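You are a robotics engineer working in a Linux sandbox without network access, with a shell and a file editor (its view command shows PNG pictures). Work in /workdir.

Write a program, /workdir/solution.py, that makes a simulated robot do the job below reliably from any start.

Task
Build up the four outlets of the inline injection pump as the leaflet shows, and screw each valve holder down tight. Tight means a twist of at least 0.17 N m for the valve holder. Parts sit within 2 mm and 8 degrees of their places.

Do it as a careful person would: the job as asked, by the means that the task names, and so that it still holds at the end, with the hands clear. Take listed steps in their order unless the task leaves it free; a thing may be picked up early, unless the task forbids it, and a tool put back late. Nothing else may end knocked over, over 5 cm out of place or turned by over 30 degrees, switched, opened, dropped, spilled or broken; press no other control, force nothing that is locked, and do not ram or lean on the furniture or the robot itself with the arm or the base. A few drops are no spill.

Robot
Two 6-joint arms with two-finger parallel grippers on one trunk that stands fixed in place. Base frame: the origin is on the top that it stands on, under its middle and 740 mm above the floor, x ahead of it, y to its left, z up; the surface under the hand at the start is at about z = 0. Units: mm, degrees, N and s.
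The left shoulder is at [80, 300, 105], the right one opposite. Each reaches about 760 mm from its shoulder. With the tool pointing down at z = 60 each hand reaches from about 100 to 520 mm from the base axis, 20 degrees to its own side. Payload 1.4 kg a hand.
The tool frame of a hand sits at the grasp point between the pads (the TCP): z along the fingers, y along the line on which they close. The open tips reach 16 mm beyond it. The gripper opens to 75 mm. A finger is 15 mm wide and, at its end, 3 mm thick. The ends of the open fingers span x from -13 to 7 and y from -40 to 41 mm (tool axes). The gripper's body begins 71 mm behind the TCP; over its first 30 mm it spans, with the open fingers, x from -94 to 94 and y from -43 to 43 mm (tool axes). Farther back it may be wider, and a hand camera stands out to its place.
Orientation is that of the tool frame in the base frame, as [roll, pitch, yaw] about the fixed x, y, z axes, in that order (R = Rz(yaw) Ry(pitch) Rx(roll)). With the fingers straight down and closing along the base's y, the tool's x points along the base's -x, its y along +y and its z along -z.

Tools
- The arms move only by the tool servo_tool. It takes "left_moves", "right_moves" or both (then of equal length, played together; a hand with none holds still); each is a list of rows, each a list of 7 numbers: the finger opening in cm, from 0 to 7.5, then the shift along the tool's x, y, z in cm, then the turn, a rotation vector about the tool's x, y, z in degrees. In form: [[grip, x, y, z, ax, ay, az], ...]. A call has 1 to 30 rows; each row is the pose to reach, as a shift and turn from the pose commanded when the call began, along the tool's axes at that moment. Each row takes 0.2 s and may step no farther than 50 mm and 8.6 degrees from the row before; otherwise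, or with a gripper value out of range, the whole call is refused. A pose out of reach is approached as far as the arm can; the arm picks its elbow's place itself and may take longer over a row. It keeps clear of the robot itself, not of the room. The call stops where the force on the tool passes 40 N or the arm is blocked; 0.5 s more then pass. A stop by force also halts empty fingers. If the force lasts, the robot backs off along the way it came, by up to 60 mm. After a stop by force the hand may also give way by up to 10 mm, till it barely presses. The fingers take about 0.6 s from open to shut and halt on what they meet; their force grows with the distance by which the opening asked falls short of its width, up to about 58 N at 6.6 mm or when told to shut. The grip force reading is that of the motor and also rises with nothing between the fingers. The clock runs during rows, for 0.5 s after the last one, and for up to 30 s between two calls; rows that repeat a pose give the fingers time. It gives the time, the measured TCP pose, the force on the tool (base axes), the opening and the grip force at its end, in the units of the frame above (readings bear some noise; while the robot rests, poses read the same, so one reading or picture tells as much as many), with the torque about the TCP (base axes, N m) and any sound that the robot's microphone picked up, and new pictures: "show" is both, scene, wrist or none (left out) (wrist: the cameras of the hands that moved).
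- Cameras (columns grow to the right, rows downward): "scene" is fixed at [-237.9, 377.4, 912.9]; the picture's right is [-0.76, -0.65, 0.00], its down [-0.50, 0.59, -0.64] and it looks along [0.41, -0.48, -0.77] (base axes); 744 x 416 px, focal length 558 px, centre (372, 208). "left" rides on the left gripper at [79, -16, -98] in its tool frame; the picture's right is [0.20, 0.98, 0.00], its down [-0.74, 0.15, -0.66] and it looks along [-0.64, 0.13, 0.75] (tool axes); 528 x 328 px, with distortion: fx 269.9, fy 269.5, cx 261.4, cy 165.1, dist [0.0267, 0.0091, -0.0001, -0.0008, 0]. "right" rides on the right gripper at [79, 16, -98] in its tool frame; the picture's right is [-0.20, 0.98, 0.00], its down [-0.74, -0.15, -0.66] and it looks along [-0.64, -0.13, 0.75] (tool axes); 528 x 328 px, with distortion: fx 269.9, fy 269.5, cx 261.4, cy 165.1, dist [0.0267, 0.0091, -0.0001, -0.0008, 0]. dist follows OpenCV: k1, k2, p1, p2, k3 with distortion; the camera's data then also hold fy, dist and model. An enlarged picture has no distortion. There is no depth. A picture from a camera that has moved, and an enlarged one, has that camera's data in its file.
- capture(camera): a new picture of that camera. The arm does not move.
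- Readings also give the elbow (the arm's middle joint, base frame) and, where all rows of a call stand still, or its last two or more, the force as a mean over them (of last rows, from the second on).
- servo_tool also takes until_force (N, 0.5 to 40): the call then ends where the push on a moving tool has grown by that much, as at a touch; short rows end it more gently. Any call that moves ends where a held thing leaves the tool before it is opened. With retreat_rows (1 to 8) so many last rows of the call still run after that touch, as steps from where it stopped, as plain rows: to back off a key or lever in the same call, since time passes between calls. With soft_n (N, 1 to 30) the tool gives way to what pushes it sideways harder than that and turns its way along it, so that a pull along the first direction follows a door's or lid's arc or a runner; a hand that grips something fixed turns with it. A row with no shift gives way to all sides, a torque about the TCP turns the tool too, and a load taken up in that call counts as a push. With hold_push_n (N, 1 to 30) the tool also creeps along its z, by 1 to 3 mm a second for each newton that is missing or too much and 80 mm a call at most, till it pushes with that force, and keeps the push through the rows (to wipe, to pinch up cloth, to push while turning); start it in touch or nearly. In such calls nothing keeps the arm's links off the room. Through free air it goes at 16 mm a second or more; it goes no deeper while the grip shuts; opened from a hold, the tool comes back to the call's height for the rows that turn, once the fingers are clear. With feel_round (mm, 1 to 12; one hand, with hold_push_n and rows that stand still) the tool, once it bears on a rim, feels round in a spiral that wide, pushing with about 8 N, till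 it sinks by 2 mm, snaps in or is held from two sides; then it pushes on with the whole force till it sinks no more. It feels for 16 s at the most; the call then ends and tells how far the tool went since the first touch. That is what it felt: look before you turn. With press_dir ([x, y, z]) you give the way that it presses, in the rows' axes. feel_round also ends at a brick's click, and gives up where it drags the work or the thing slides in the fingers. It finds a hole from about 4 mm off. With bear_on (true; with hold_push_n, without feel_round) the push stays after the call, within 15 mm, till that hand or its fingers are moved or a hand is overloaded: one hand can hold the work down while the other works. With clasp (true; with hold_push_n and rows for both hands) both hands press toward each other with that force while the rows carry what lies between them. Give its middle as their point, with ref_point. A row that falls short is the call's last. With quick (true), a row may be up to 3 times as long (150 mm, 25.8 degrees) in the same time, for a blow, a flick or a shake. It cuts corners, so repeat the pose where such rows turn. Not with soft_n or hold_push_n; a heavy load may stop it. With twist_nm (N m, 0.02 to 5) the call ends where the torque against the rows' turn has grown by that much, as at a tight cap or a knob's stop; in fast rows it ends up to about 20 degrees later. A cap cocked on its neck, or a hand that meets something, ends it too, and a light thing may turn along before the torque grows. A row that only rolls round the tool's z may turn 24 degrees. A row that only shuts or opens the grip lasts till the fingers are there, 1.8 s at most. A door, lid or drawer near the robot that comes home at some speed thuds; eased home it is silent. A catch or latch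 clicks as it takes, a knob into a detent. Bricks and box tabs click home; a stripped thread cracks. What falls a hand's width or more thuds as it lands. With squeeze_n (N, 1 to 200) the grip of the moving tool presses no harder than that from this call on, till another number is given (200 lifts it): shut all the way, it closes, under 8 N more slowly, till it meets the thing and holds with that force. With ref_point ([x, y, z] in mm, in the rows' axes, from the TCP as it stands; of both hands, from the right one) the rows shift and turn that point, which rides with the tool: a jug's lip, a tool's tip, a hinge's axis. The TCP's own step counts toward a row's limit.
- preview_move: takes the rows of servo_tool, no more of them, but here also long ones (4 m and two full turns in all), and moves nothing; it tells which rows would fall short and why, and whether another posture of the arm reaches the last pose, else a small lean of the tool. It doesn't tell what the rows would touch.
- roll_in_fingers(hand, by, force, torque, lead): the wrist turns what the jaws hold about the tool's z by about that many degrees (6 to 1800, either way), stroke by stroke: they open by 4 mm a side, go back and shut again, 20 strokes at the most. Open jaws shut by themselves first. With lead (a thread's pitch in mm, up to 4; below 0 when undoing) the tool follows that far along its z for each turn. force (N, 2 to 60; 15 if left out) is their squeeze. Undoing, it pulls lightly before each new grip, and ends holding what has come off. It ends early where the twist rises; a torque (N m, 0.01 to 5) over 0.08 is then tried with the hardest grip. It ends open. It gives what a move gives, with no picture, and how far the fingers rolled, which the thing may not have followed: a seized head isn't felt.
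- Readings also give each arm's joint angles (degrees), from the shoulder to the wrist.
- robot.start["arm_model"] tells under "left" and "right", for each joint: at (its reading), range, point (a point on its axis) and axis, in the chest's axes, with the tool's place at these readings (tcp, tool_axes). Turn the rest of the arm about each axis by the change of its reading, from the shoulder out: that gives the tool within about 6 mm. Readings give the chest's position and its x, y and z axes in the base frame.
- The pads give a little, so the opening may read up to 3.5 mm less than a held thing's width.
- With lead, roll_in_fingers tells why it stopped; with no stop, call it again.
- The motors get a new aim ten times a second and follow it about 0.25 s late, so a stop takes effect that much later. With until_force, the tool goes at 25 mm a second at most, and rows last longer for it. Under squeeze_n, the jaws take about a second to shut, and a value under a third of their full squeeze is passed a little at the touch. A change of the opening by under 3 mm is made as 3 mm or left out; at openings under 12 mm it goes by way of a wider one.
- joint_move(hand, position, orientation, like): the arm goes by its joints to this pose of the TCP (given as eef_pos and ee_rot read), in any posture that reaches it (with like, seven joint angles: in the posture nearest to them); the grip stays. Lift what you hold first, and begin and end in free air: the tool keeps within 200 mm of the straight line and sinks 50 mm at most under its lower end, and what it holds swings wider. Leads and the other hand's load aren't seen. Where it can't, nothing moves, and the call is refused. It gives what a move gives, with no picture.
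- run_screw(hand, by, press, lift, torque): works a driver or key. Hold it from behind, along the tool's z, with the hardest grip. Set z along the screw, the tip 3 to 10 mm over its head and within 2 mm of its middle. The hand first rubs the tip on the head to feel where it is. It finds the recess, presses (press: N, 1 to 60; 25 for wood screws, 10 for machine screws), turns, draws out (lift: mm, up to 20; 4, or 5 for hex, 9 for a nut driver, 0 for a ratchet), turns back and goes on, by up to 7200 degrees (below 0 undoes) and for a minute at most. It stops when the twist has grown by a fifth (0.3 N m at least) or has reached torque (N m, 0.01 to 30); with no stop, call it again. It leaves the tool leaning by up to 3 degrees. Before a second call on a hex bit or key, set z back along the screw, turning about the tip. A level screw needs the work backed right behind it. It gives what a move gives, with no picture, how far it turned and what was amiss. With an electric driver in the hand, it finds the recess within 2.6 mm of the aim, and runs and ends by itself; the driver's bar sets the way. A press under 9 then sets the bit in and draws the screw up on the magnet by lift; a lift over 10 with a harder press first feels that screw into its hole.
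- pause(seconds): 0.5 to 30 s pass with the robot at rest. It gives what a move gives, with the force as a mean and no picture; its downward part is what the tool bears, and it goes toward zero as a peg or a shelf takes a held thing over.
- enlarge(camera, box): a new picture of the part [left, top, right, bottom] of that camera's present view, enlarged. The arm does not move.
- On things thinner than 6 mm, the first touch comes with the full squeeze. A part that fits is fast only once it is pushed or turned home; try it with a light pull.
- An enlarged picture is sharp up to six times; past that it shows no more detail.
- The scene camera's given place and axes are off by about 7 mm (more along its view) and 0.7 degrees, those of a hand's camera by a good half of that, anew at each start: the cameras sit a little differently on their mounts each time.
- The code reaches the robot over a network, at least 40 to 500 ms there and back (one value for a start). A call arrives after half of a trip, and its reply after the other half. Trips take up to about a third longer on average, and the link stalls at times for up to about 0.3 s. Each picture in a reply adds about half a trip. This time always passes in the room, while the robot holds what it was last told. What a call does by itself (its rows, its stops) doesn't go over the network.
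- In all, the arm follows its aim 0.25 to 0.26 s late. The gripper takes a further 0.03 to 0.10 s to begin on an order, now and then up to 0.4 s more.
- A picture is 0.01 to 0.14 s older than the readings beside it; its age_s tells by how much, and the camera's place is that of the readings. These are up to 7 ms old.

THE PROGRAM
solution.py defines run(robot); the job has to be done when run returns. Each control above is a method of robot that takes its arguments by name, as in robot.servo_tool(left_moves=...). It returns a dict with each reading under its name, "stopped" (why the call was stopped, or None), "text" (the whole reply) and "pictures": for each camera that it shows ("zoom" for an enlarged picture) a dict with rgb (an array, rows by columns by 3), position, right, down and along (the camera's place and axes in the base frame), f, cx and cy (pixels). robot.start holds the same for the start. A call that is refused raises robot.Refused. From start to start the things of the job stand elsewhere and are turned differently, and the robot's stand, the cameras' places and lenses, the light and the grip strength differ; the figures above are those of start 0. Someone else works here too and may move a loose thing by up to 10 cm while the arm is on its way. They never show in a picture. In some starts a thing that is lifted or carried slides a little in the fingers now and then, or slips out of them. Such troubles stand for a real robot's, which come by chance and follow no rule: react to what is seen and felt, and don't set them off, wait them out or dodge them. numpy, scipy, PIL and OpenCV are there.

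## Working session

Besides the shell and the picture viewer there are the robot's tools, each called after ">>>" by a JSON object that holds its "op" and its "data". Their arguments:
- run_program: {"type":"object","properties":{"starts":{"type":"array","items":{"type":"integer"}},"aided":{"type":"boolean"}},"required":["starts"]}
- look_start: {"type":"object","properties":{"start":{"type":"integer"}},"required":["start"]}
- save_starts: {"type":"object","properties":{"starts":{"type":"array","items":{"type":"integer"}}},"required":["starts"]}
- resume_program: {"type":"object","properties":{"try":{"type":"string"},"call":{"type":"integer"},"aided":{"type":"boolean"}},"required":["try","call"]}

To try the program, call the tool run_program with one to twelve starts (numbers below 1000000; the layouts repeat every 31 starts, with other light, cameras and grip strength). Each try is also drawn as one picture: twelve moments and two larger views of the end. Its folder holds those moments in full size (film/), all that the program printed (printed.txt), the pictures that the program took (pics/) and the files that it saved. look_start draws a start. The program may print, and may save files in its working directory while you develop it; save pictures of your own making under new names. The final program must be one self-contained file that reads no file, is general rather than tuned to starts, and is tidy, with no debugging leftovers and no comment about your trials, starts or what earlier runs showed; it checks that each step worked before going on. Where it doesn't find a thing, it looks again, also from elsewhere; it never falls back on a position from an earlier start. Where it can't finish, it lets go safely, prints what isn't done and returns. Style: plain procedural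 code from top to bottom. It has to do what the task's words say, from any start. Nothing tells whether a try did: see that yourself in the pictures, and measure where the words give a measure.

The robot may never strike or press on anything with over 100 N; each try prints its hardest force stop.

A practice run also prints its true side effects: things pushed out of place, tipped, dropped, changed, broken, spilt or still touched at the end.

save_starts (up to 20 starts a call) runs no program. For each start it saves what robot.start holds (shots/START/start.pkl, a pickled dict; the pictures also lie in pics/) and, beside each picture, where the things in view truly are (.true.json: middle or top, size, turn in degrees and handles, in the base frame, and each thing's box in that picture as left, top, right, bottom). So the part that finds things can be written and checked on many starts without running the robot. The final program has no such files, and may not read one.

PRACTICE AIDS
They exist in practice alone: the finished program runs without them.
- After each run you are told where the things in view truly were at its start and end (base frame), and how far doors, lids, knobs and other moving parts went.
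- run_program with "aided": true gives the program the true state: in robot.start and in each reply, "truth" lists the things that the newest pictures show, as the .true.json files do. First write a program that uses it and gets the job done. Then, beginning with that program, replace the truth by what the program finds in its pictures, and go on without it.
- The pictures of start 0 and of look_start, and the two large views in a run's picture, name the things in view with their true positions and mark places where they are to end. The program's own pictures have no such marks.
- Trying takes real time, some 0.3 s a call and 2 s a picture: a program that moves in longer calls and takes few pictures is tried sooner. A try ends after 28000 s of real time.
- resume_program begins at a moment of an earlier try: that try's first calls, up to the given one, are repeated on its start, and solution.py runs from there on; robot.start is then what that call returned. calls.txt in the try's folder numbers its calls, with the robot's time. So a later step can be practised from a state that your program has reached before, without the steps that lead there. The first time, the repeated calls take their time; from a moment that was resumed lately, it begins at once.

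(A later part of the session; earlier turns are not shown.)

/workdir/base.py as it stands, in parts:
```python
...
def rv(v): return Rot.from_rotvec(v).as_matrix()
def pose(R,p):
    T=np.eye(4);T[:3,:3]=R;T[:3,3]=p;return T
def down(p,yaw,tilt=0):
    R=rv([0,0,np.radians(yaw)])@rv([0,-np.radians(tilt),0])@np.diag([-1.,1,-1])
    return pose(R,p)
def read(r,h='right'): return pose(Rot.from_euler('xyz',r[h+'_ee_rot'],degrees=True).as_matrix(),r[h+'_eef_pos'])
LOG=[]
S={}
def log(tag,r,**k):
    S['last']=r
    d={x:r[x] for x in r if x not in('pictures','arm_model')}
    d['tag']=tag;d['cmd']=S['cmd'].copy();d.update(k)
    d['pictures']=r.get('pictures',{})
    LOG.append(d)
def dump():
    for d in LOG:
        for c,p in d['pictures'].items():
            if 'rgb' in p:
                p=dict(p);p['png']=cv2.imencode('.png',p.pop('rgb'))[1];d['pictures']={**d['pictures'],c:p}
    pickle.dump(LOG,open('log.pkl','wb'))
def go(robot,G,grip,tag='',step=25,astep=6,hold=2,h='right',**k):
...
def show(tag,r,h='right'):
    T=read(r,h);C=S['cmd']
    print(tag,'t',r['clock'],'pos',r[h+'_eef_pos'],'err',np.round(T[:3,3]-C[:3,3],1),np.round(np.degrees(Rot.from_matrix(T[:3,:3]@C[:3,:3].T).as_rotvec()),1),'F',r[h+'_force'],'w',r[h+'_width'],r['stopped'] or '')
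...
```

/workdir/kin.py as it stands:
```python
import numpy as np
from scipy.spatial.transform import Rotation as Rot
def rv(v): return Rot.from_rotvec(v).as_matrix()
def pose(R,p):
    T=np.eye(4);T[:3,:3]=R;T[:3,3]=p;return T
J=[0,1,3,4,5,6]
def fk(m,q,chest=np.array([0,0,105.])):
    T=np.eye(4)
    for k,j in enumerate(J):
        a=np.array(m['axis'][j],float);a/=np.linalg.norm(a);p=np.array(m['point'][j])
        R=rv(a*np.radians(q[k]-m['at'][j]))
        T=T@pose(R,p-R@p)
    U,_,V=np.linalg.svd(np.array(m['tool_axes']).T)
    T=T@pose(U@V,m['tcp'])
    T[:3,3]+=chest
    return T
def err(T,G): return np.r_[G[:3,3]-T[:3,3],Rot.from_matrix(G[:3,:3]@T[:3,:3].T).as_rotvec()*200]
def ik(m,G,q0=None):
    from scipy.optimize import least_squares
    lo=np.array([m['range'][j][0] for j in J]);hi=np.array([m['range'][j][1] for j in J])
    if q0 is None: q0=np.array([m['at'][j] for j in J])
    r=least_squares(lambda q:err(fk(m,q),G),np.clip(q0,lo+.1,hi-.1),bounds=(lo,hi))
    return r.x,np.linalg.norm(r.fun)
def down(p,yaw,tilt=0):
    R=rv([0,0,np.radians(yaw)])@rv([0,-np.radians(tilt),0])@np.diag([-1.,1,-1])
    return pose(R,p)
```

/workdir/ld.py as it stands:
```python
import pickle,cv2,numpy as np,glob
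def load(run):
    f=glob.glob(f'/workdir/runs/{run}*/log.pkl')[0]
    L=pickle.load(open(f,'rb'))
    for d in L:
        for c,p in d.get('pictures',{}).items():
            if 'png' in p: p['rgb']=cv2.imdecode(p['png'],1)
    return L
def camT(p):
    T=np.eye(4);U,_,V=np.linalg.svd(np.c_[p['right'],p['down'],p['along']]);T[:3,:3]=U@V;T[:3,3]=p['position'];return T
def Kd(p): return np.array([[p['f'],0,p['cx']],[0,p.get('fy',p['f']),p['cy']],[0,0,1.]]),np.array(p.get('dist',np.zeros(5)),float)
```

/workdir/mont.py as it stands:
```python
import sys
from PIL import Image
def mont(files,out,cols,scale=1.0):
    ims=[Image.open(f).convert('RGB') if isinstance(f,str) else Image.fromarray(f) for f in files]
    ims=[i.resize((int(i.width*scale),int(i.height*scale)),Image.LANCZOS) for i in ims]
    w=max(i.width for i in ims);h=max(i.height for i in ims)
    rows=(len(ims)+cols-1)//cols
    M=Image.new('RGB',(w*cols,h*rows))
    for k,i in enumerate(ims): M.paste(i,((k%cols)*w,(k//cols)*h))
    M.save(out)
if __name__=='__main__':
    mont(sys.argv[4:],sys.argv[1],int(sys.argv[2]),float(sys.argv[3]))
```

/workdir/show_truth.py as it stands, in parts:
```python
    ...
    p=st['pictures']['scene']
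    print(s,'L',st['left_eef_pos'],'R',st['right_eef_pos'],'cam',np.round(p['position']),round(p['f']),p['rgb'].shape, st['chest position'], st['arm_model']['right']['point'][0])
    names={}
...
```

View /tmp/m1.png

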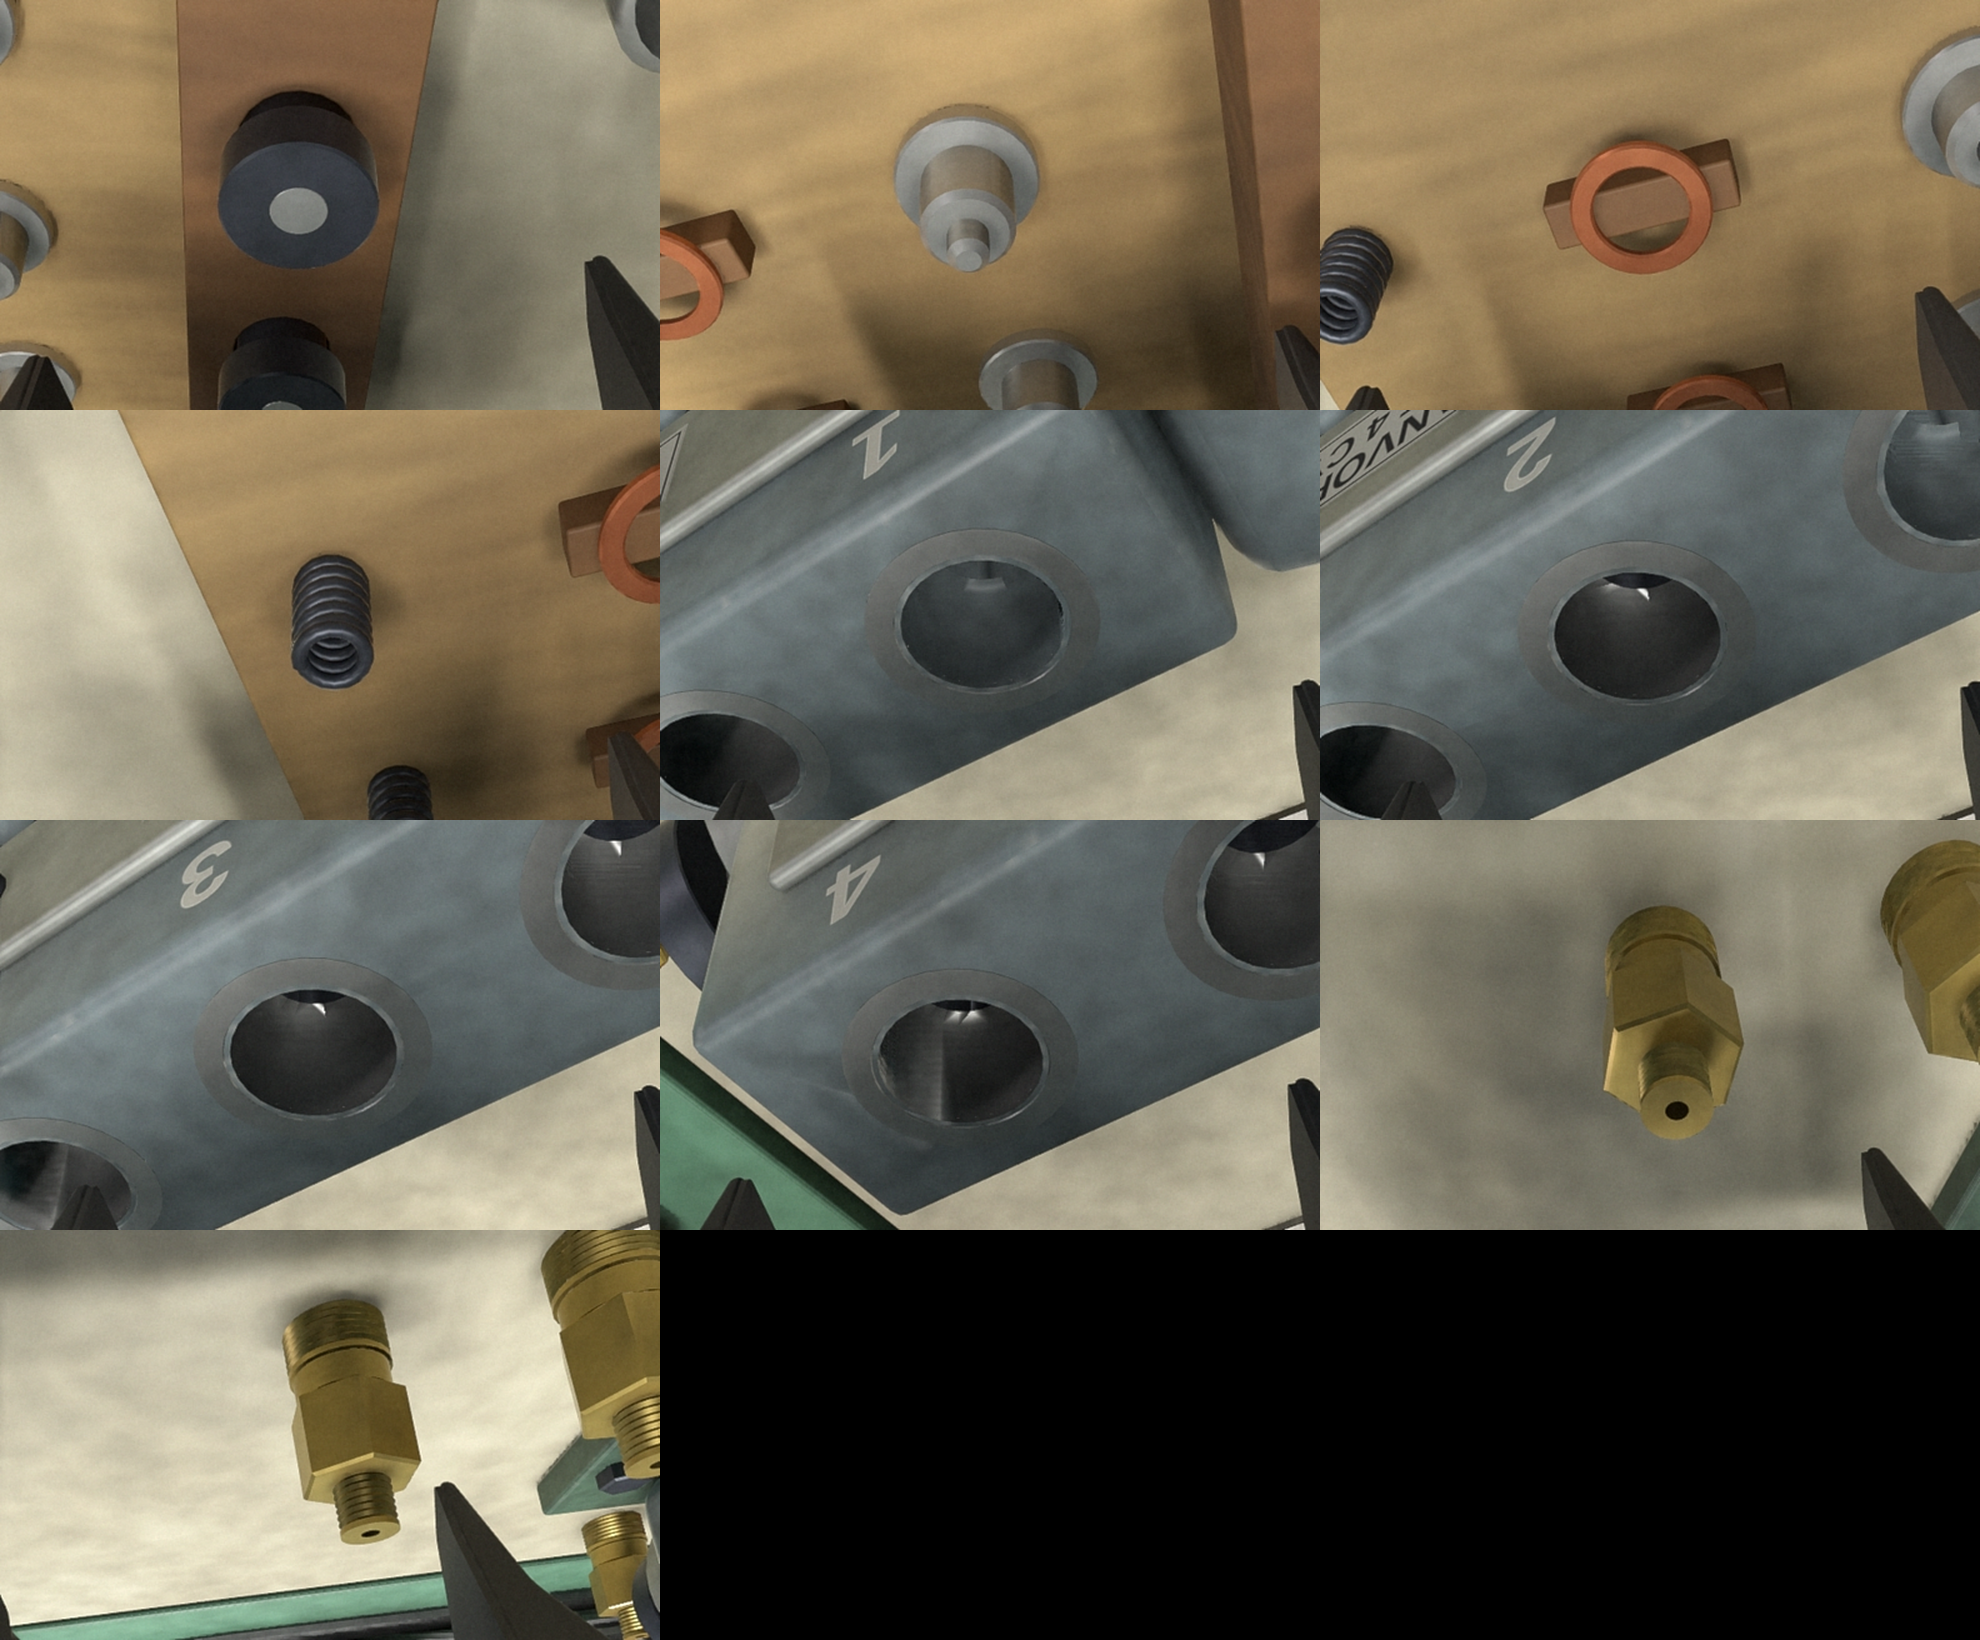

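View /tmp/m2.png

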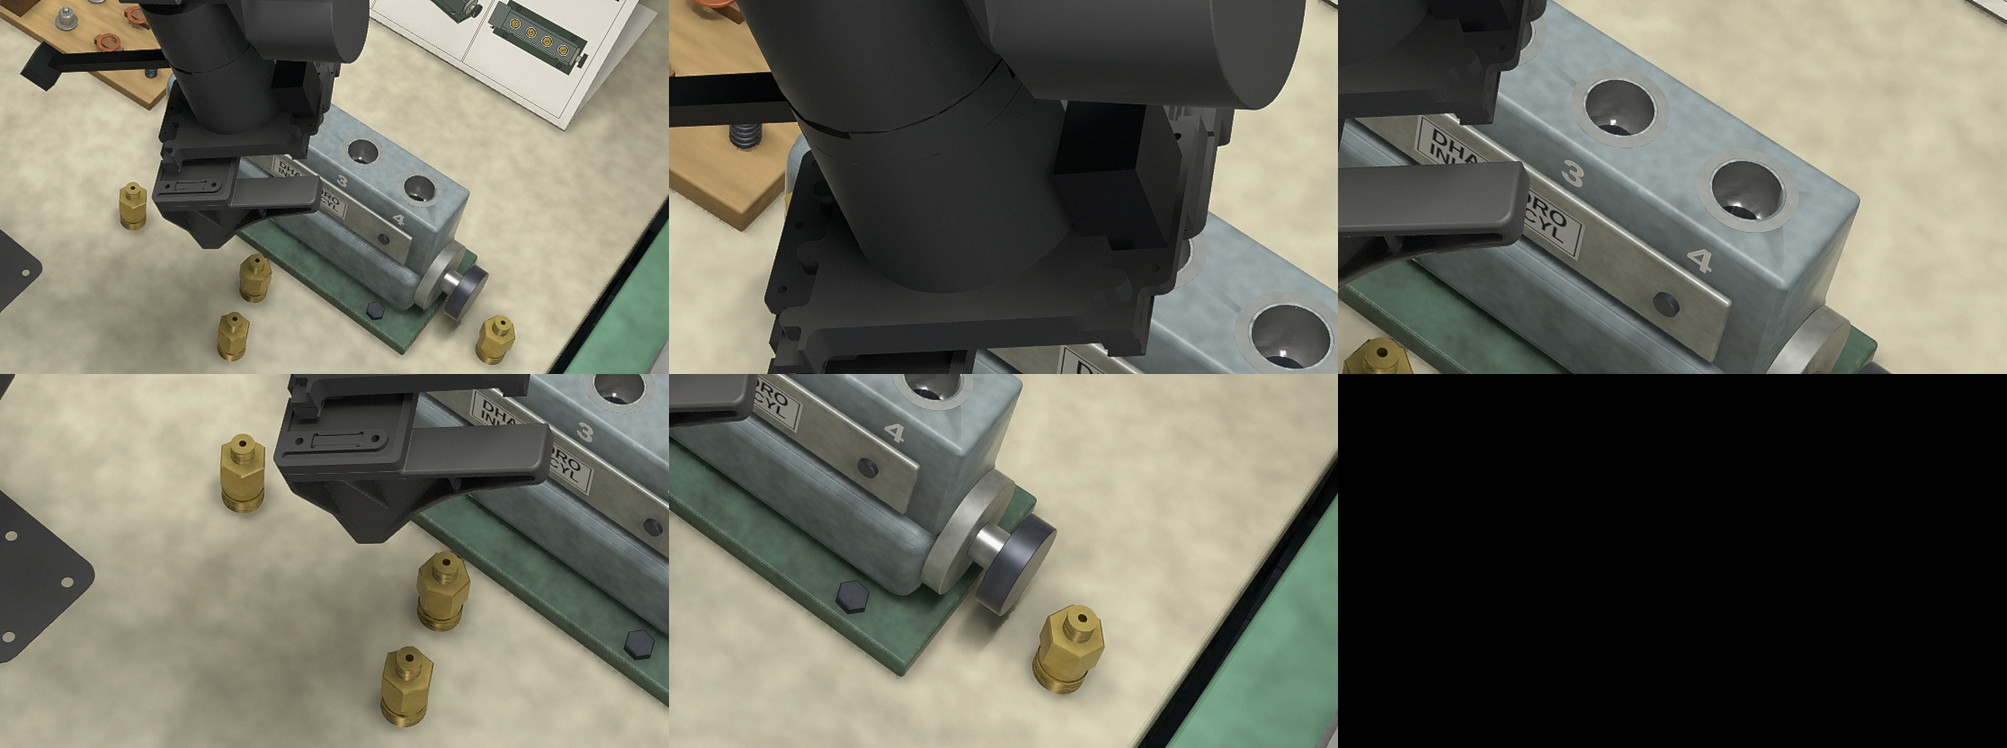

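```bash
cd /workdir; cat > e3.py <<'E'
def jm(robot,G,tag='jm'):
    r=robot.joint_move(hand='right',position=list(G[:3,3]),orientation=list(Rot.from_matrix(G[:3,:3]).as_euler('xyz',degrees=True)))
    S['cmd']=G.copy();log(tag,r);return r
def enl(robot,cam,box,tag):
    r=robot.enlarge(camera=cam,box=[float(b) for b in box]);LOG.append(dict(tag=tag,pictures=r['pictures'],truth=r.get('truth')));return r
def run(robot):
    st=robot.start
    S['cmd']=read(st);log('start',st)
    sc=st['pictures']['scene']
    r=go(robot,down([300,-400,230],-20,30),75)
    z=np.array(sc['right']);a=np.array([330,-560,300])-np.array(sc['position']);a/=np.linalg.norm(a);z=z-a*(a@z);z/=np.linalg.norm(z)
    for k,y in enumerate([a,np.cross(z,a)]):
        x=np.cross(y,z)
        if x[2]>0 and k==0: x=-x;y=-y
        if k==1 and x@a>0: x=-x;y=-y
        G=pose(np.c_[x,y,z],[330,-560,300])
        try: jm(robot,G)
        except robot.Refused as e: print(e);continue
        for w in (75,22):
            r=go(robot,G,w,'gp',hold=4)
            d=np.array([330,-560,300])-z*70-sc['position'];u=372+sc['f']*(d@sc['right'])/(d@sc['along']);v=208+sc['f']*(d@sc['down'])/(d@sc['along'])
            enl(robot,'scene',[u-130,v-73,u+130,v+73],'grip')
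        enl(robot,'scene',[u-5,v-35,u+119,v+35],'grip')
    jm(robot,down([300,-400,230],-20,30))
    G=down([120,-660,60],-100,0)
    go(robot,down([120,-600,200],-80,20),75)
    G=down([90,-620,70],-90,-5)
    go(robot,G,75)
    for w in [75,60,45,30,20,10,0]:
        r=go(robot,G,w,'fing',hold=4,show='wrist');show('f',r)
        enl(robot,'right',[160,90,370,220],'fz')
    go(robot,down([120,-600,200],-80,20),75)
    r=go(robot,down([200,-400,200],-20,25),75)
    for box in [[380,210,460,280],[340,270,440,380],[470,290,570,390],[560,130,660,230],[600,200,744,380],[230,140,290,200]]:
        r=enl(robot,'scene',box,'sz')
    seen={}
    for d in LOG:
        for t in d.get('truth') or []: seen[t['name']]=t
    for t in seen.values(): print(t)
    dump()
E
cat base.py e3.py > solution.py
```

```text
(no output)
```

>>> {"op": "run_program", "data": {"starts": [1], "aided": true}}

```text
start 1: the program ran to its end; ended at 40 s after 33 calls; force stops 0; side effects: none; picture: runs/005_start1/film.png
truly, at the start (base frame, mm): pump barrel middle [289.0, -177.0, 36.0], turned -87.0 degrees; delivery valve middle [292.0, -233.0, 23.0], turned -87.0 degrees; copper washer middle [294.0, -285.0, 21.0], turned -87.0 degrees; valve spring middle [297.0, -335.0, 22.0], turned -87.0 degrees; pump barrel middle [334.0, -175.0, 36.0], turned -87.0 degrees; delivery valve middle [337.0, -231.0, 23.0], turned -87.0 degrees; copper washer middle [339.0, -283.0, 21.0], turned -87.0 degrees; valve spring middle [342.0, -333.0, 22.0], turned -87.0 degrees; pump barrel middle [379.0, -173.0, 36.0], turned -87.0 degrees; delivery valve middle [382.0, -229.0, 23.0], turned -87.0 degrees; copper washer middle [384.0, -280.0, 21.0], turned -87.0 degrees; valve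 spring middle [387.0, -330.0, 22.0], turned -87.0 degrees; pump barrel middle [424.0, -170.0, 36.0], turned -87.0 degrees; delivery valve middle [427.0, -226.0, 23.0], turned -87.0 degrees; copper washer middle [429.0, -278.0, 21.0], turned -87.0 degrees; valve spring middle [432.0, -328.0, 22.0], turned -87.0 degrees
truly, at the end (base frame, mm): pump barrel middle [289.0, -177.0, 36.0], turned -87.0 degrees; delivery valve middle [292.0, -233.0, 23.0], turned -87.0 degrees; copper washer middle [294.0, -285.0, 21.0], turned -87.0 degrees; valve spring middle [297.0, -335.0, 22.0], turned -87.0 degrees; pump barrel middle [334.0, -175.0, 36.0], turned -87.0 degrees; copper washer middle [339.0, -283.0, 21.0], turned -87.0 degrees; valve spring middle [342.0, -333.0, 22.0], turned -87.0 degrees; delivery valve middle [382.0, -229.0, 23.0], turned -87.0 degrees; copper washer middle [384.0, -280.0, 21.0], turned -87.0 degrees; valve spring middle [387.0, -330.0, 22.0], turned -87.0 degrees; delivery valve middle [427.0, -226.0, 23.0], turned -87.0 degrees; copper washer middle [429.0, -278.0, 21.0], turned -87.0 degrees; valve spring middle [432.0, -328.0, 22.0], turned -87.0 degrees; valve holder middle [175.0, -421.0, 24.0], turned -111.0 degrees; valve holder middle [138.0, -556.0, 24.0], turned -122.0 degrees; valve holder middle [189.0, -538.0, 24.0], turned -95.0 degrees
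it found no way there; nothing moved
f t 18.2 pos [90.0, -620.0, 69.8] err [ 0.   0.  -0.2] [ 0.  -0.2  0.3] F [-0.3, 1.6, -0.1] w 74.8 
f t 20.5 pos [90.1, -619.9, 69.4] err [ 0.1  0.1 -0.6] [ 0.  -0.2  0.2] F [0.6, 0.5, -0.1] w 59.6 
f t 22.8 pos [90.2, -619.8, 69.5] err [ 0.2  0.2 -0.5] [ 0.  -0.2  0.2] F [-0.5, -0.3, -0.2] w 44.7 
f t 25.1 pos [89.9, -620.3, 69.8] err [-0.1 -0.3 -0.2] [-0.1 -0.2  0.2] F [0.0, 0.9, 0.8] w 29.7 
f t 27.2 pos [90.1, -620.2, 69.4] err [ 0.1 -0.2 -0.6] [-0.1 -0.2  0.2] F [0.3, 0.3, 0.6] w 19.8 
f t 29.5 pos [90.2, -620.2, 69.5] err [ 0.2 -0.2 -0.5] [-0.1 -0.2  0.2] F [0.3, 1.1, -0.1] w 9.5 
f t 31.8 pos [90.3, -620.1, 69.5] err [ 0.3 -0.1 -0.5] [-0.1 -0.2  0.2] F [-0.1, 0.3, -0.3] w 0.0 
{'name': 'pump barrel', 'centre': [424.0, -170.0, 36.0], 'size': [22.0, 22.0, 47.0], 'yaw': -87.0, 'tilt': 0, 'foot_top_z': [12.0, 59.0]}
{'name': 'delivery valve', 'centre': [427.0, -226.0, 23.0], 'size': [22.0, 22.0, 22.0], 'yaw': -87.0, 'tilt': 0, 'foot_top_z': [12.0, 34.0]}
{'name': 'copper washer', 'centre': [429.0, -278.0, 21.0], 'size': [22.0, 21.0, 2.0], 'yaw': -87.0, 'tilt': 0, 'foot_top_z': [20.0, 22.0]}
{'name': 'valve spring', 'centre': [432.0, -328.0, 22.0], 'size': [12.0, 12.0, 19.0], 'yaw': -87.0, 'tilt': 0, 'foot_top_z': [12.0, 31.0]}
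```

```bash
cd /workdir; python3 -c "
from ld import *
from mont import mont
L=load('005')
mont([d['pictures']['zoom']['rgb'] for d in L if d['tag']=='grip'],'/tmp/m1.png',3,0.9)
a=[d['pictures']['right']['rgb'] for d in L if d['tag']=='fing'];b=[d['pictures']['zoom']['rgb'] for d in L if d['tag']=='fz']
mont([a[0],a[3],a[6],b[0],b[3],b[6]],'/tmp/m2.png',3,1.25)
seen={}
for d in L:
    for t in d.get('truth') or []: seen[t['name']]=t
print(seen.keys())
"; grep -h -o '"name": "[a-z ]*"' runs/00*/pics/*.true.json 2>/dev/null | sort | uniq -c; ls runs/005_start1/pics | head -5
```

```text
dict_keys(['pump barrel', 'delivery valve', 'copper washer', 'valve spring'])
000_left.json
000_left.png
000_right.json
000_right.png
000_scene.json
```

View /tmp/m1.png

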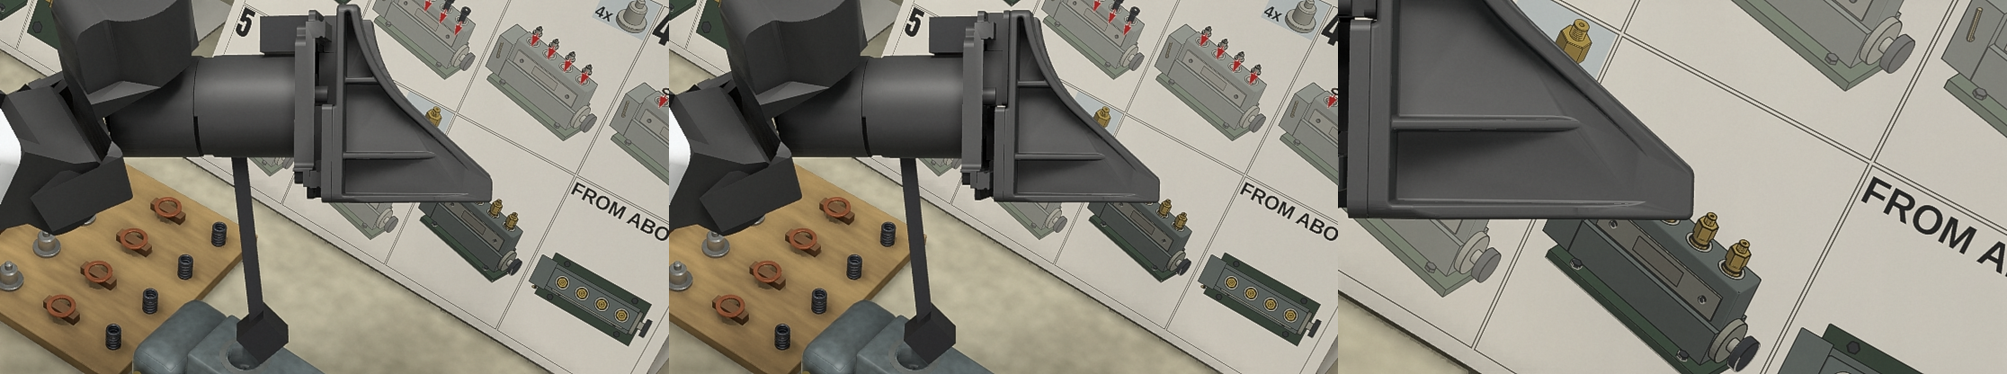

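View /tmp/m2.png

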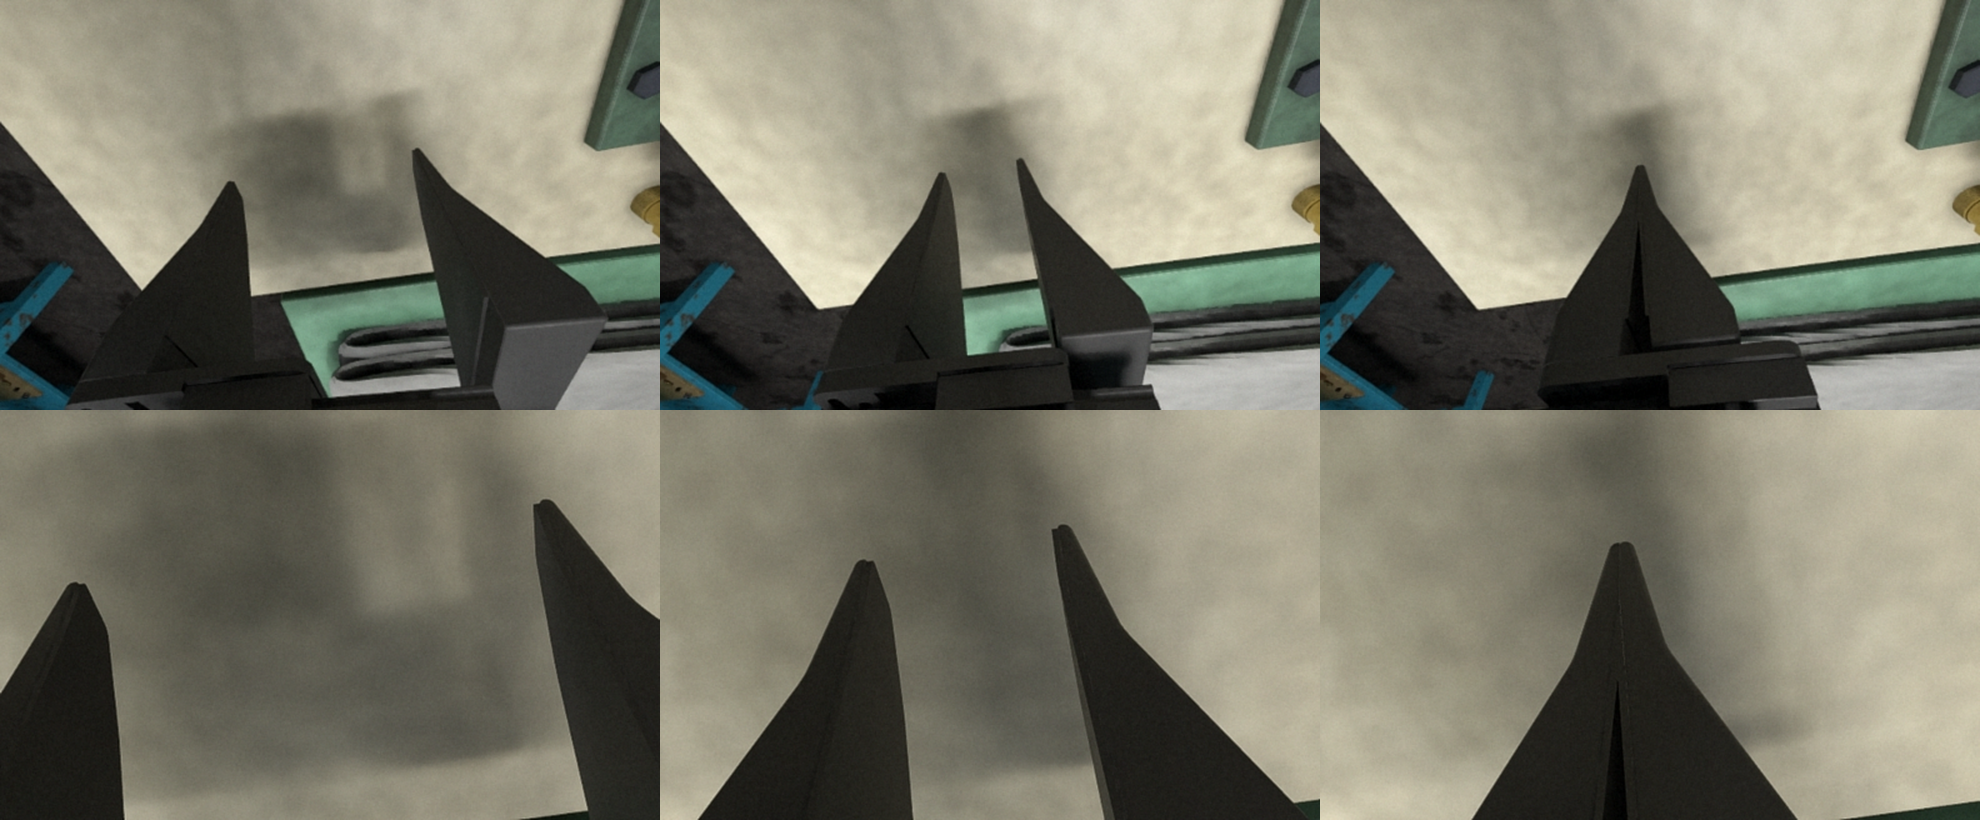

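```bash
cd /workdir
cat > e4.py <<'E'
def enl(robot,cam,box,tag):
    r=robot.enlarge(camera=cam,box=[float(b) for b in box]);LOG.append(dict(tag=tag,pictures=r['pictures']));return r
def run(robot):
    st=robot.start
    S['cmd']=read(st);log('start',st)
    rng=np.random.default_rng(1)
    r=go(robot,down([330,-300,170],0,15),75)
    for k in range(26):
        p=[rng.uniform(310,420),rng.uniform(-290,-190),rng.uniform(90,170)]
        yaw=rng.uniform(-50,60);tilt=rng.uniform(0,12)+max(0,p[2]-110)/8
        G=down(p,yaw,tilt)@pose(rv([np.radians(rng.uniform(-10,10)),0,0]),[0,0,0])
        go(robot,G,75,'tray',show='wrist')
        if k%2==0: enl(robot,'right',[156,30,366,160],'z')
    G=down([370,-260,90],10,5);go(robot,G,75)
    for ax,d in [(1,2),(1,1),(1,1),(1,-1),(1,-1),(1,-1),(1,-1),(1,-2),(0,2),(0,1),(0,1),(0,-1),(0,-1),(0,-1),(0,-2),(2,2),(2,2),(2,-2),(2,-2)]:
        G=G.copy();G[ax,3]+=d
        go(robot,G,75,'small');enl(robot,'right',[156,30,366,160],'z')
    go(robot,down([330,-300,190],0,20),75)
    go(robot,down([290,-480,190],-20,20),75)
    for k in range(24):
        p=[rng.uniform(260,320),rng.uniform(-610,-470),rng.uniform(155,200)]
        yaw=rng.uniform(-75,25);tilt=rng.uniform(8,18)+max(0,p[2]-160)/6
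        G=down(p,yaw,0);a=np.arctan2(p[1]+300,p[0]-60)
        G[:3,:3]=rv(np.radians(tilt)*np.array([np.sin(a),-np.cos(a),0]))@G[:3,:3]
        go(robot,G,75,'pump',show='wrist')
        enl(robot,'right',[156,30,366,160],'z')
    go(robot,down([200,-520,190],-40,20),75)
    for p,yaw,tilt in [([150,-560,90],-30,0),([150,-540,70],-80,10),([170,-500,80],-10,5),([130,-560,75],-110,0)]:
        go(robot,down(p,yaw,tilt),75,'hold',show='wrist')
        enl(robot,'right',[156,30,366,160],'z')
    go(robot,down([200,-400,200],-20,25),75)
    for box in [[370,190,550,390],[380,210,460,280],[440,250,530,330],[370,240,450,330],[470,290,570,390],[290,140,440,260]]:
        r=enl(robot,'scene',box,'sz')
    dump()
E
cat base.py e4.py > solution.py
```

```text
(no output)
```

>>> {"op": "run_program", "data": {"starts": [1]}}

```text
start 1: the program ran to its end; ended at 210 s after 145 calls; force stops 0; side effects: none; picture: runs/006_start1/film.png
truly, at the start (base frame, mm): pump barrel middle [289.0, -177.0, 36.0], turned -87.0 degrees; delivery valve middle [292.0, -233.0, 23.0], turned -87.0 degrees; copper washer middle [294.0, -285.0, 21.0], turned -87.0 degrees; valve spring middle [297.0, -335.0, 22.0], turned -87.0 degrees; pump barrel middle [334.0, -175.0, 36.0], turned -87.0 degrees; delivery valve middle [337.0, -231.0, 23.0], turned -87.0 degrees; copper washer middle [339.0, -283.0, 21.0], turned -87.0 degrees; valve spring middle [342.0, -333.0, 22.0], turned -87.0 degrees; pump barrel middle [379.0, -173.0, 36.0], turned -87.0 degrees; delivery valve middle [382.0, -229.0, 23.0], turned -87.0 degrees; copper washer middle [384.0, -280.0, 21.0], turned -87.0 degrees; valve spring middle [387.0, -330.0, 22.0], turned -87.0 degrees; pump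 barrel middle [424.0, -170.0, 36.0], turned -87.0 degrees; delivery valve middle [427.0, -226.0, 23.0], turned -87.0 degrees; copper washer middle [429.0, -278.0, 21.0], turned -87.0 degrees; valve spring middle [432.0, -328.0, 22.0], turned -87.0 degrees
truly, at the end (base frame, mm): pump barrel middle [289.0, -177.0, 36.0], turned -87.0 degrees; delivery valve middle [292.0, -233.0, 23.0], turned -87.0 degrees; copper washer middle [294.0, -285.0, 21.0], turned -87.0 degrees; valve spring middle [297.0, -335.0, 22.0], turned -87.0 degrees; pump barrel middle [334.0, -175.0, 36.0], turned -87.0 degrees; copper washer middle [339.0, -283.0, 21.0], turned -87.0 degrees; valve spring middle [342.0, -333.0, 22.0], turned -87.0 degrees; delivery valve middle [382.0, -229.0, 23.0], turned -87.0 degrees; copper washer middle [384.0, -280.0, 21.0], turned -87.0 degrees; valve spring middle [387.0, -330.0, 22.0], turned -87.0 degrees; delivery valve middle [427.0, -226.0, 23.0], turned -87.0 degrees; copper washer middle [429.0, -278.0, 21.0], turned -87.0 degrees; valve spring middle [432.0, -328.0, 22.0], turned -87.0 degrees; valve holder middle [175.0, -421.0, 24.0], turned -111.0 degrees; valve holder middle [138.0, -556.0, 24.0], turned -122.0 degrees; valve holder middle [189.0, -538.0, 24.0], turned -95.0 degrees
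```

```bash
cd /workdir; cat > meas.py <<'E'
import numpy as np, cv2
from scipy.spatial.transform import Rotation as Rot
from ld import *
def rv(v): return cv2.Rodrigues(np.asarray(v,float))[0]
def pose(R,p):
    T=np.eye(4);T[:3,:3]=R;T[:3,3]=p;return T
inv=np.linalg.inv
def xf(T,P): return P@T[:3,:3].T+T[:3,3]
def flat(x,y,yaw,z=0): return pose(rv([0,0,np.radians(yaw)]),[x,y,z])
def read(r,h='right'): return pose(Rot.from_euler('xyz',r[h+'_ee_rot'],degrees=True).as_matrix(),r[h+'_eef_pos'])
OFF={'zoom':0.5,'full':0.0}
def prep(p,sig=0.8):
    im=cv2.GaussianBlur(p['rgb'].astype('f4'),(0,0),sig)
    y=im.mean(2,keepdims=True);f=np.log(im+12);l=f.mean(2,keepdims=True)
    f=np.concatenate([np.sqrt(y+10)/5.5,(f[...,:1]-f[...,2:])*1.2,(f[...,1:2]-l)*2.5],2).astype('f4')
    q=dict(p);q['gx']=cv2.Sobel(f,-1,1,0,ksize=3)/8;q['gy']=cv2.Sobel(f,-1,0,1,ksize=3)/8
    return q
def proj(p,X):
    x=X[:,:2]/np.maximum(X[:,2:],1)
    if 'dist' in p:
        k1,k2,p1,p2,k3=p['dist'];r2=np.minimum((x*x).sum(1),4);a,b=x.T
        x=np.c_[a*(1+k1*r2+k2*r2*r2)+2*p1*a*b+p2*(r2+2*a*a),b*(1+k1*r2+k2*r2*r2)+p1*(r2+2*b*b)+2*p2*a*b]
    return x*[p['f'],p.get('fy',p['f'])]+[p['cx'],p['cy']]-OFF['full' if 'dist' in p else 'zoom']
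def samples(prims,eye):
    P=[];T=[];I=[]
    for i,q in enumerate(prims):
        if q[0]=='c':
            _,x,y,z,r,n=q;a=(np.arange(n)+.5)*2*np.pi/n;c,s=np.cos(a),np.sin(a)
            p=np.c_[x+r*c,y+r*s,z+0*a];t=np.c_[-s,c,0*a]
        elif q[0]=='l':
            _,A,B,n=q;A=np.array(A,float);B=np.array(B,float);p=A+np.outer((np.arange(n)+.5)/n,B-A);t=np.tile((B-A)/np.linalg.norm(B-A),(n,1))
        else:
            _,x,y,r,z0,z1,n=q;d=eye[:2]-[x,y];a=np.arctan2(d[1],d[0]);b=np.arccos(min(.999,r/np.hypot(*d)))
            z=z0+(np.arange(n)+.5)/n*(z1-z0)
            p=np.vstack([np.c_[x+r*np.cos(a+k*b)+0*z,y+r*np.sin(a+k*b)+0*z,z] for k in(1,-1)]);t=np.repeat([[0,0,1.],[0,0,-1.]],n,0)
        P.append(p);T.append(t);I.append(np.full(len(p),i))
    return np.vstack(P),np.vstack(T),np.concatenate(I)
STEPS=np.r_[.3,.6,1,1.5,np.arange(2,20,1.),np.arange(20,110,3.)]
def visible(P,eye,solids):
    d=eye-P;L=np.linalg.norm(d,axis=1,keepdims=True);d=d/L
    X=P[:,None]+d[:,None]*STEPS[None,:,None];hit=np.zeros(X.shape[:2],bool)
    for q in solids:
        if q[0]=='c':
            _,x,y,r0,r1,z0,z1=q;r=np.hypot(X[...,0]-x,X[...,1]-y);hit|=(r<r1-.03)&(r>r0+.03)&(X[...,2]>z0+.03)&(X[...,2]<z1-.03)
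        elif q[0]=='b': hit|=((X>np.array(q[1])+.03)&(X<np.array(q[2])-.03)).all(2)
        elif q[0]=='h':
            _,x,y,r1,z0=q;hit&=~((np.hypot(X[...,0]-x,X[...,1]-y)<r1+.03)&(X[...,2]>z0-.03))
    return ~hit.any(1)
def finger_mask(p,Xc,w,m=5):
    M=np.zeros(p['rgb'].shape[:2],'u1')
    for s in(1,-1):
        V=[[x,s*y,z] for z,xb,th in[(16+m,-6,3),(-5,-26,9),(-71,-95,32)] for x in(7+m,xb-m) for y in(w/2-m*.8,w/2+th+m)]
        V=np.array(V,float);V[:,0]=np.maximum(V[:,0],-60)
        uv=proj({k:v for k,v in p.items()},xf(inv(Xc),V))
        cv2.fillConvexPoly(M,cv2.convexHull(np.clip(uv,-5000,5000).astype('i4')),1)
    uv=proj(p,xf(inv(Xc),np.array([[10,-60,-62.],[10,60,-62],[10,60,-90],[10,-60,-90]])))
    cv2.fillConvexPoly(M,cv2.convexHull(np.clip(uv,-5000,5000).astype('i4')),1)
    return M
def setup(p,TC,prims,solids):
    eye=TC[:3,3];P,T,I=samples(prims,eye);Ti=inv(TC);Pc=xf(Ti,P);uv=proj(p,Pc)
    H,W=p['rgb'].shape[:2]
    ok=(Pc[:,2]>20)&(uv[:,0]>4)&(uv[:,0]<W-5)&(uv[:,1]>4)&(uv[:,1]<H-5)
    if 'mask' in p: ok[ok]=p['mask'][uv[ok,1].astype(int),uv[ok,0].astype(int)]==0
    ok[ok]=visible(P[ok],eye,solids)
    k=np.flatnonzero(ok);t=proj(p,xf(Ti,P[k]+.1*T[k]))-uv[k];t/=np.linalg.norm(t,axis=1,keepdims=True)+1e-9
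    return k,P[k],I[k],uv[k],np.c_[t[:,1],-t[:,0]]
def resp(p,uv,n):
    m=uv.astype('f4');g=cv2.remap(p['gx'],m,None,cv2.INTER_LINEAR)*n[:,None,:1]+cv2.remap(p['gy'],m,None,cv2.INTER_LINEAR)*n[:,None,1:]
    return np.linalg.norm(g,axis=2)
def search(p,uv,n,R):
    s=np.arange(-R-1,R+1.01,.5);t=np.c_[-n[:,1],n[:,0]]
    Q=uv[:,None]+n[:,None]*s[None,:,None]
    g=sum(resp(p,Q+k*t[:,None],n) for k in(-1.5,0,1.5))/3
    pk=(g[:,1:-1]>=g[:,:-2])&(g[:,1:-1]>g[:,2:])
    sc=pk*np.sqrt(g[:,1:-1])*np.exp(-.5*(s[1:-1]/(.7*R))**2);j=sc.argmax(1)+1;i=np.arange(len(uv))
    a,b,c=g[i,j-1],g[i,j],g[i,j+1];d=s[j]+.25*(a-c)/np.minimum(a-2*b+c,-1e-9)
    return np.clip(d,-R-1,R+1),np.where(sc.max(1)>0,b*b/(b*b+.015**2),0)
def shift(p,uv,n,R,st=1):
    a=np.arange(-R,R+.1,st);D=np.stack(np.meshgrid(a,a),-1).reshape(-1,2)
    g=resp(p,uv[:,None]+D[None],n);s=(g/(g+.03)).mean(0);return D[s.argmax()]
def twist(x): return pose(rv(x[3:]),x[:3])
def fitcam(pics,TC,prims,solids,Rs=(6,4,3,2,1.5,1.5),coarse=0):
    if coarse:
        p=pics[0];k,P,I,uv,n=setup(p,TC,prims,solids);d=shift(p,uv,n,coarse)
        TC=TC@twist(np.r_[0,0,0,d[1]/p['f'],-d[0]/p['f'],0])
    for R in Rs:
        H=np.diag([1/25.]*3+[1/.05**2]*3)*.3;b=np.zeros(6);rr=[]
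        for p in pics:
            k,P,I,uv,n=setup(p,TC,prims,solids)
            if len(k)<3: continue
            d,w=search(p,uv,n,R)
            Jm=np.stack([((proj(p,xf(inv(TC@twist(e*1e-4)),P))-uv)*n).sum(1)/1e-4 for e in np.eye(6)],1)
            w=w/(1+(d/(R/3))**2);H+=Jm.T@(Jm*w[:,None]);b+=Jm.T@(w*d);rr.append(np.abs(d))
        TC=TC@twist(np.linalg.solve(H,b))
    return TC,np.median(np.concatenate(rr)) if rr else 9,np.linalg.inv(H)
def draw(p,TC,prims,solids,s=2):
    k,P,I,uv,n=setup(p,TC,prims,solids);im=cv2.resize(p['rgb'],None,fx=s,fy=s,interpolation=cv2.INTER_CUBIC)
    for u in (uv+.5)*s-.5: cv2.circle(im,(int(u[0]*16),int(u[1]*16)),16,(0,255,0),-1,cv2.LINE_AA,4)
    return im
def ortho(p,TC,z,x0,x1,y0,y1,res):
    X,Y=np.meshgrid(np.arange(x0,x1,res),np.arange(y1,y0,-res));uv=proj(p,xf(inv(TC),np.c_[X.ravel(),Y.ravel(),z+0*X.ravel()]))
    return cv2.remap(p['rgb'],uv.reshape(*X.shape,2).astype('f4'),None,cv2.INTER_CUBIC)
def stops(L):
    out=[]
    for d in L:
        if 'right_eef_pos' in d: out.append(dict(tag=d['tag'],d=d,pics=[],tool=read(d),q=np.array(d['right_joint angles'])[[0,1,3,4,5,6]],w=d['right_width']))
        for c,p in d['pictures'].items():
            if c=='right' or (c=='zoom' and p['rgb'].shape[1]==528):
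                o=out[-1];o['cam']=camT(p);q=prep(p);q['mask']=finger_mask(q,inv(o['tool'])@o['cam'],o['w']);o['pics'].append(q)
    return out
def bundle(views,par,free,model,Rs=(3,2,1.5,1.5),verbose=True):
    for R in Rs:
        Hs=np.eye(len(free))*1.;bs=np.zeros(len(free));keep=[];res={}
        prims,solids=model(par);alt=[model({**par,f:par[f]+.01})[0] for f in free]
        for v in views:
            A=[];B=[];D=[];W=[];TC=v['TC']
            for p in v['pics']:
                k,P,I,uv,n=setup(p,TC,prims,solids)
                if len(k)<3: continue
                d,w=search(p,uv,n,R)
                A.append(np.stack([((proj(p,xf(inv(TC@twist(e*1e-4)),P))-uv)*n).sum(1)/1e-4 for e in np.eye(6)],1))
                B.append(np.stack([((proj(p,xf(inv(TC),samples(a,TC[:3,3])[0][k]))-uv)*n).sum(1)/.01 for a in alt],1))
                D.append(d);W.append(w/(1+(d/(R/3))**2))
            A=np.vstack(A);B=np.vstack(B);D=np.concatenate(D);W=np.concatenate(W)[:,None]
            Hi=inv(A.T@(A*W)+np.diag([1/25.]*3+[1/.05**2]*3)*.3);C=A.T@(B*W);ba=A.T@(D*W[:,0])
            Hs+=B.T@(B*W)-C.T@Hi@C;bs+=B.T@(D*W[:,0])-C.T@Hi@ba;keep.append((Hi,C,ba));v['res']=np.median(np.abs(D));v['cov']=Hi
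        x=np.linalg.solve(Hs,bs)
        for f,e in zip(free,x): par[f]+=e
        for v,(Hi,C,ba) in zip(views,keep): v['TC']=v['TC']@twist(Hi@(ba-C@x))
    if verbose: print(' '.join('%s=%.2f(%.2f)'%(f,par[f],s*.4) for f,s in zip(free,np.sqrt(np.diag(inv(Hs))))),'| res',np.round(np.mean([v['res'] for v in views]),3))
E
cat > m1.py <<'E'
from meas import *
from mont import mont
S=stops(load('006'))
B=flat(360.3,-252,-87)
par=dict(ub=-78,uv=-22,uw=30,us=80,rb=11,rdot=4,zb=59,rwo=10.8,rwi=7.8,zw=22,rvf=11,zvf=15,rvb=7,zvb=27,rs=6,zs=30)
def model(p):
    pr=[];so=[]
    for v in(-67.5,-22.5,22.5,67.5):
        pr+=[('c',p['ub'],v,p['zb'],p['rb'],24),('c',p['ub'],v,p['zb'],p['rdot'],12),('c',p['uw'],v,p['zw'],p['rwo'],24),('c',p['uw'],v,p['zw'],p['rwi'],20),('c',p['uv'],v,p['zvf'],p['rvf'],20),('s',p['us'],v,p['rs'],14,29,5)]
        so+=[('c',p['ub'],v,-1,p['rb'],49,p['zb']),('c',p['uv'],v,-1,7,12,28)]
    return pr,so
V=[s for s in S if s['tag']=='tray'];ims=[]
for v in V:
    v['TC'],r,_=fitcam(v['pics'][:1],inv(B)@v['cam'],*model(par),coarse=30,Rs=(8,6,6,4,4,3,3,2,2))
    E=B@v['TC'];print(round(r,2),(E[:3,3]-v['cam'][:3,3]).round(1),np.degrees(Rot.from_matrix(E[:3,:3]@v['cam'][:3,:3].T).as_rotvec()).round(2))
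    ims.append(draw(v['pics'][0],v['TC'],*model(par),s=1))
mont(ims[:12],'/tmp/m1.png',4)
pickle.dump([v['TC'] for v in V],open('/tmp/tc.pkl','wb'))
E
python3 m1.py
```

```text
0.34 [-7.3  0.1  2.3] [-0.43 -1.28 -0.52]
0.29 [-3.2  7.3  0.6] [-0.44 -1.81 -0.3 ]
0.36 [-5.5  1.9  1.2] [ 0.14 -1.33 -0.67]
0.38 [-5.4  4.6  0.3] [ 0.44 -1.8  -0.36]
0.33 [-4.   2.2  1.4] [ 0.71 -1.72 -0.48]
0.44 [-7.8  2.2  1.7] [-0.29 -1.17 -0.49]
0.6 [-2.4  5.3  0.9] [-0.26 -1.98 -0.51]
0.4 [-6.7  3.6  0.6] [ 0.09 -1.41 -0.51]
0.34 [-7.5  1.4  1.5] [ 0.14 -1.19 -0.58]
0.45 [-8.  -0.3  3.6] [-0.89 -1.02 -0.55]
0.45 [-7.1  1.   2.6] [-0.71 -0.95 -0.3 ]
0.37 [-7.5 -0.9  3. ] [-0.22 -1.08 -0.42]
0.32 [-3.1  8.2 -0.7] [-0.58 -2.08 -0.2 ]
0.36 [-4.5  2.3  2.5] [ 0.51 -1.42 -0.65]
0.55 [-3.5  2.   2.5] [ 0.44 -1.42 -0.94]
0.4 [-3.   7.1 -0.1] [-1.43 -1.83 -0.66]
0.38 [-7.   0.   1.5] [ 0.01 -1.15 -0.63]
0.35 [-6.1  3.8  1.5] [ 0.12 -1.38 -0.41]
0.29 [-3.3  8.9 -0.7] [-1.17 -1.82 -0.32]
0.4 [-5.5  2.   1.2] [ 0.05 -1.13 -0.5 ]
0.34 [-6.   2.3  2. ] [ 0.56 -1.36 -0.43]
0.42 [-5.6  3.9  0.2] [-0.09 -1.72 -0.73]
0.21 [-5.2 -0.5  3.9] [ 0.28 -0.36 -0.23]
0.36 [-5.6  3.5  1.6] [-0.58 -0.97 -0.42]
0.36 [-6.5  0.5  2.1] [-0.56 -1.   -0.61]
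0.37 [-7.2  3.6  2.5] [-0.63 -0.98 -0.38]
```

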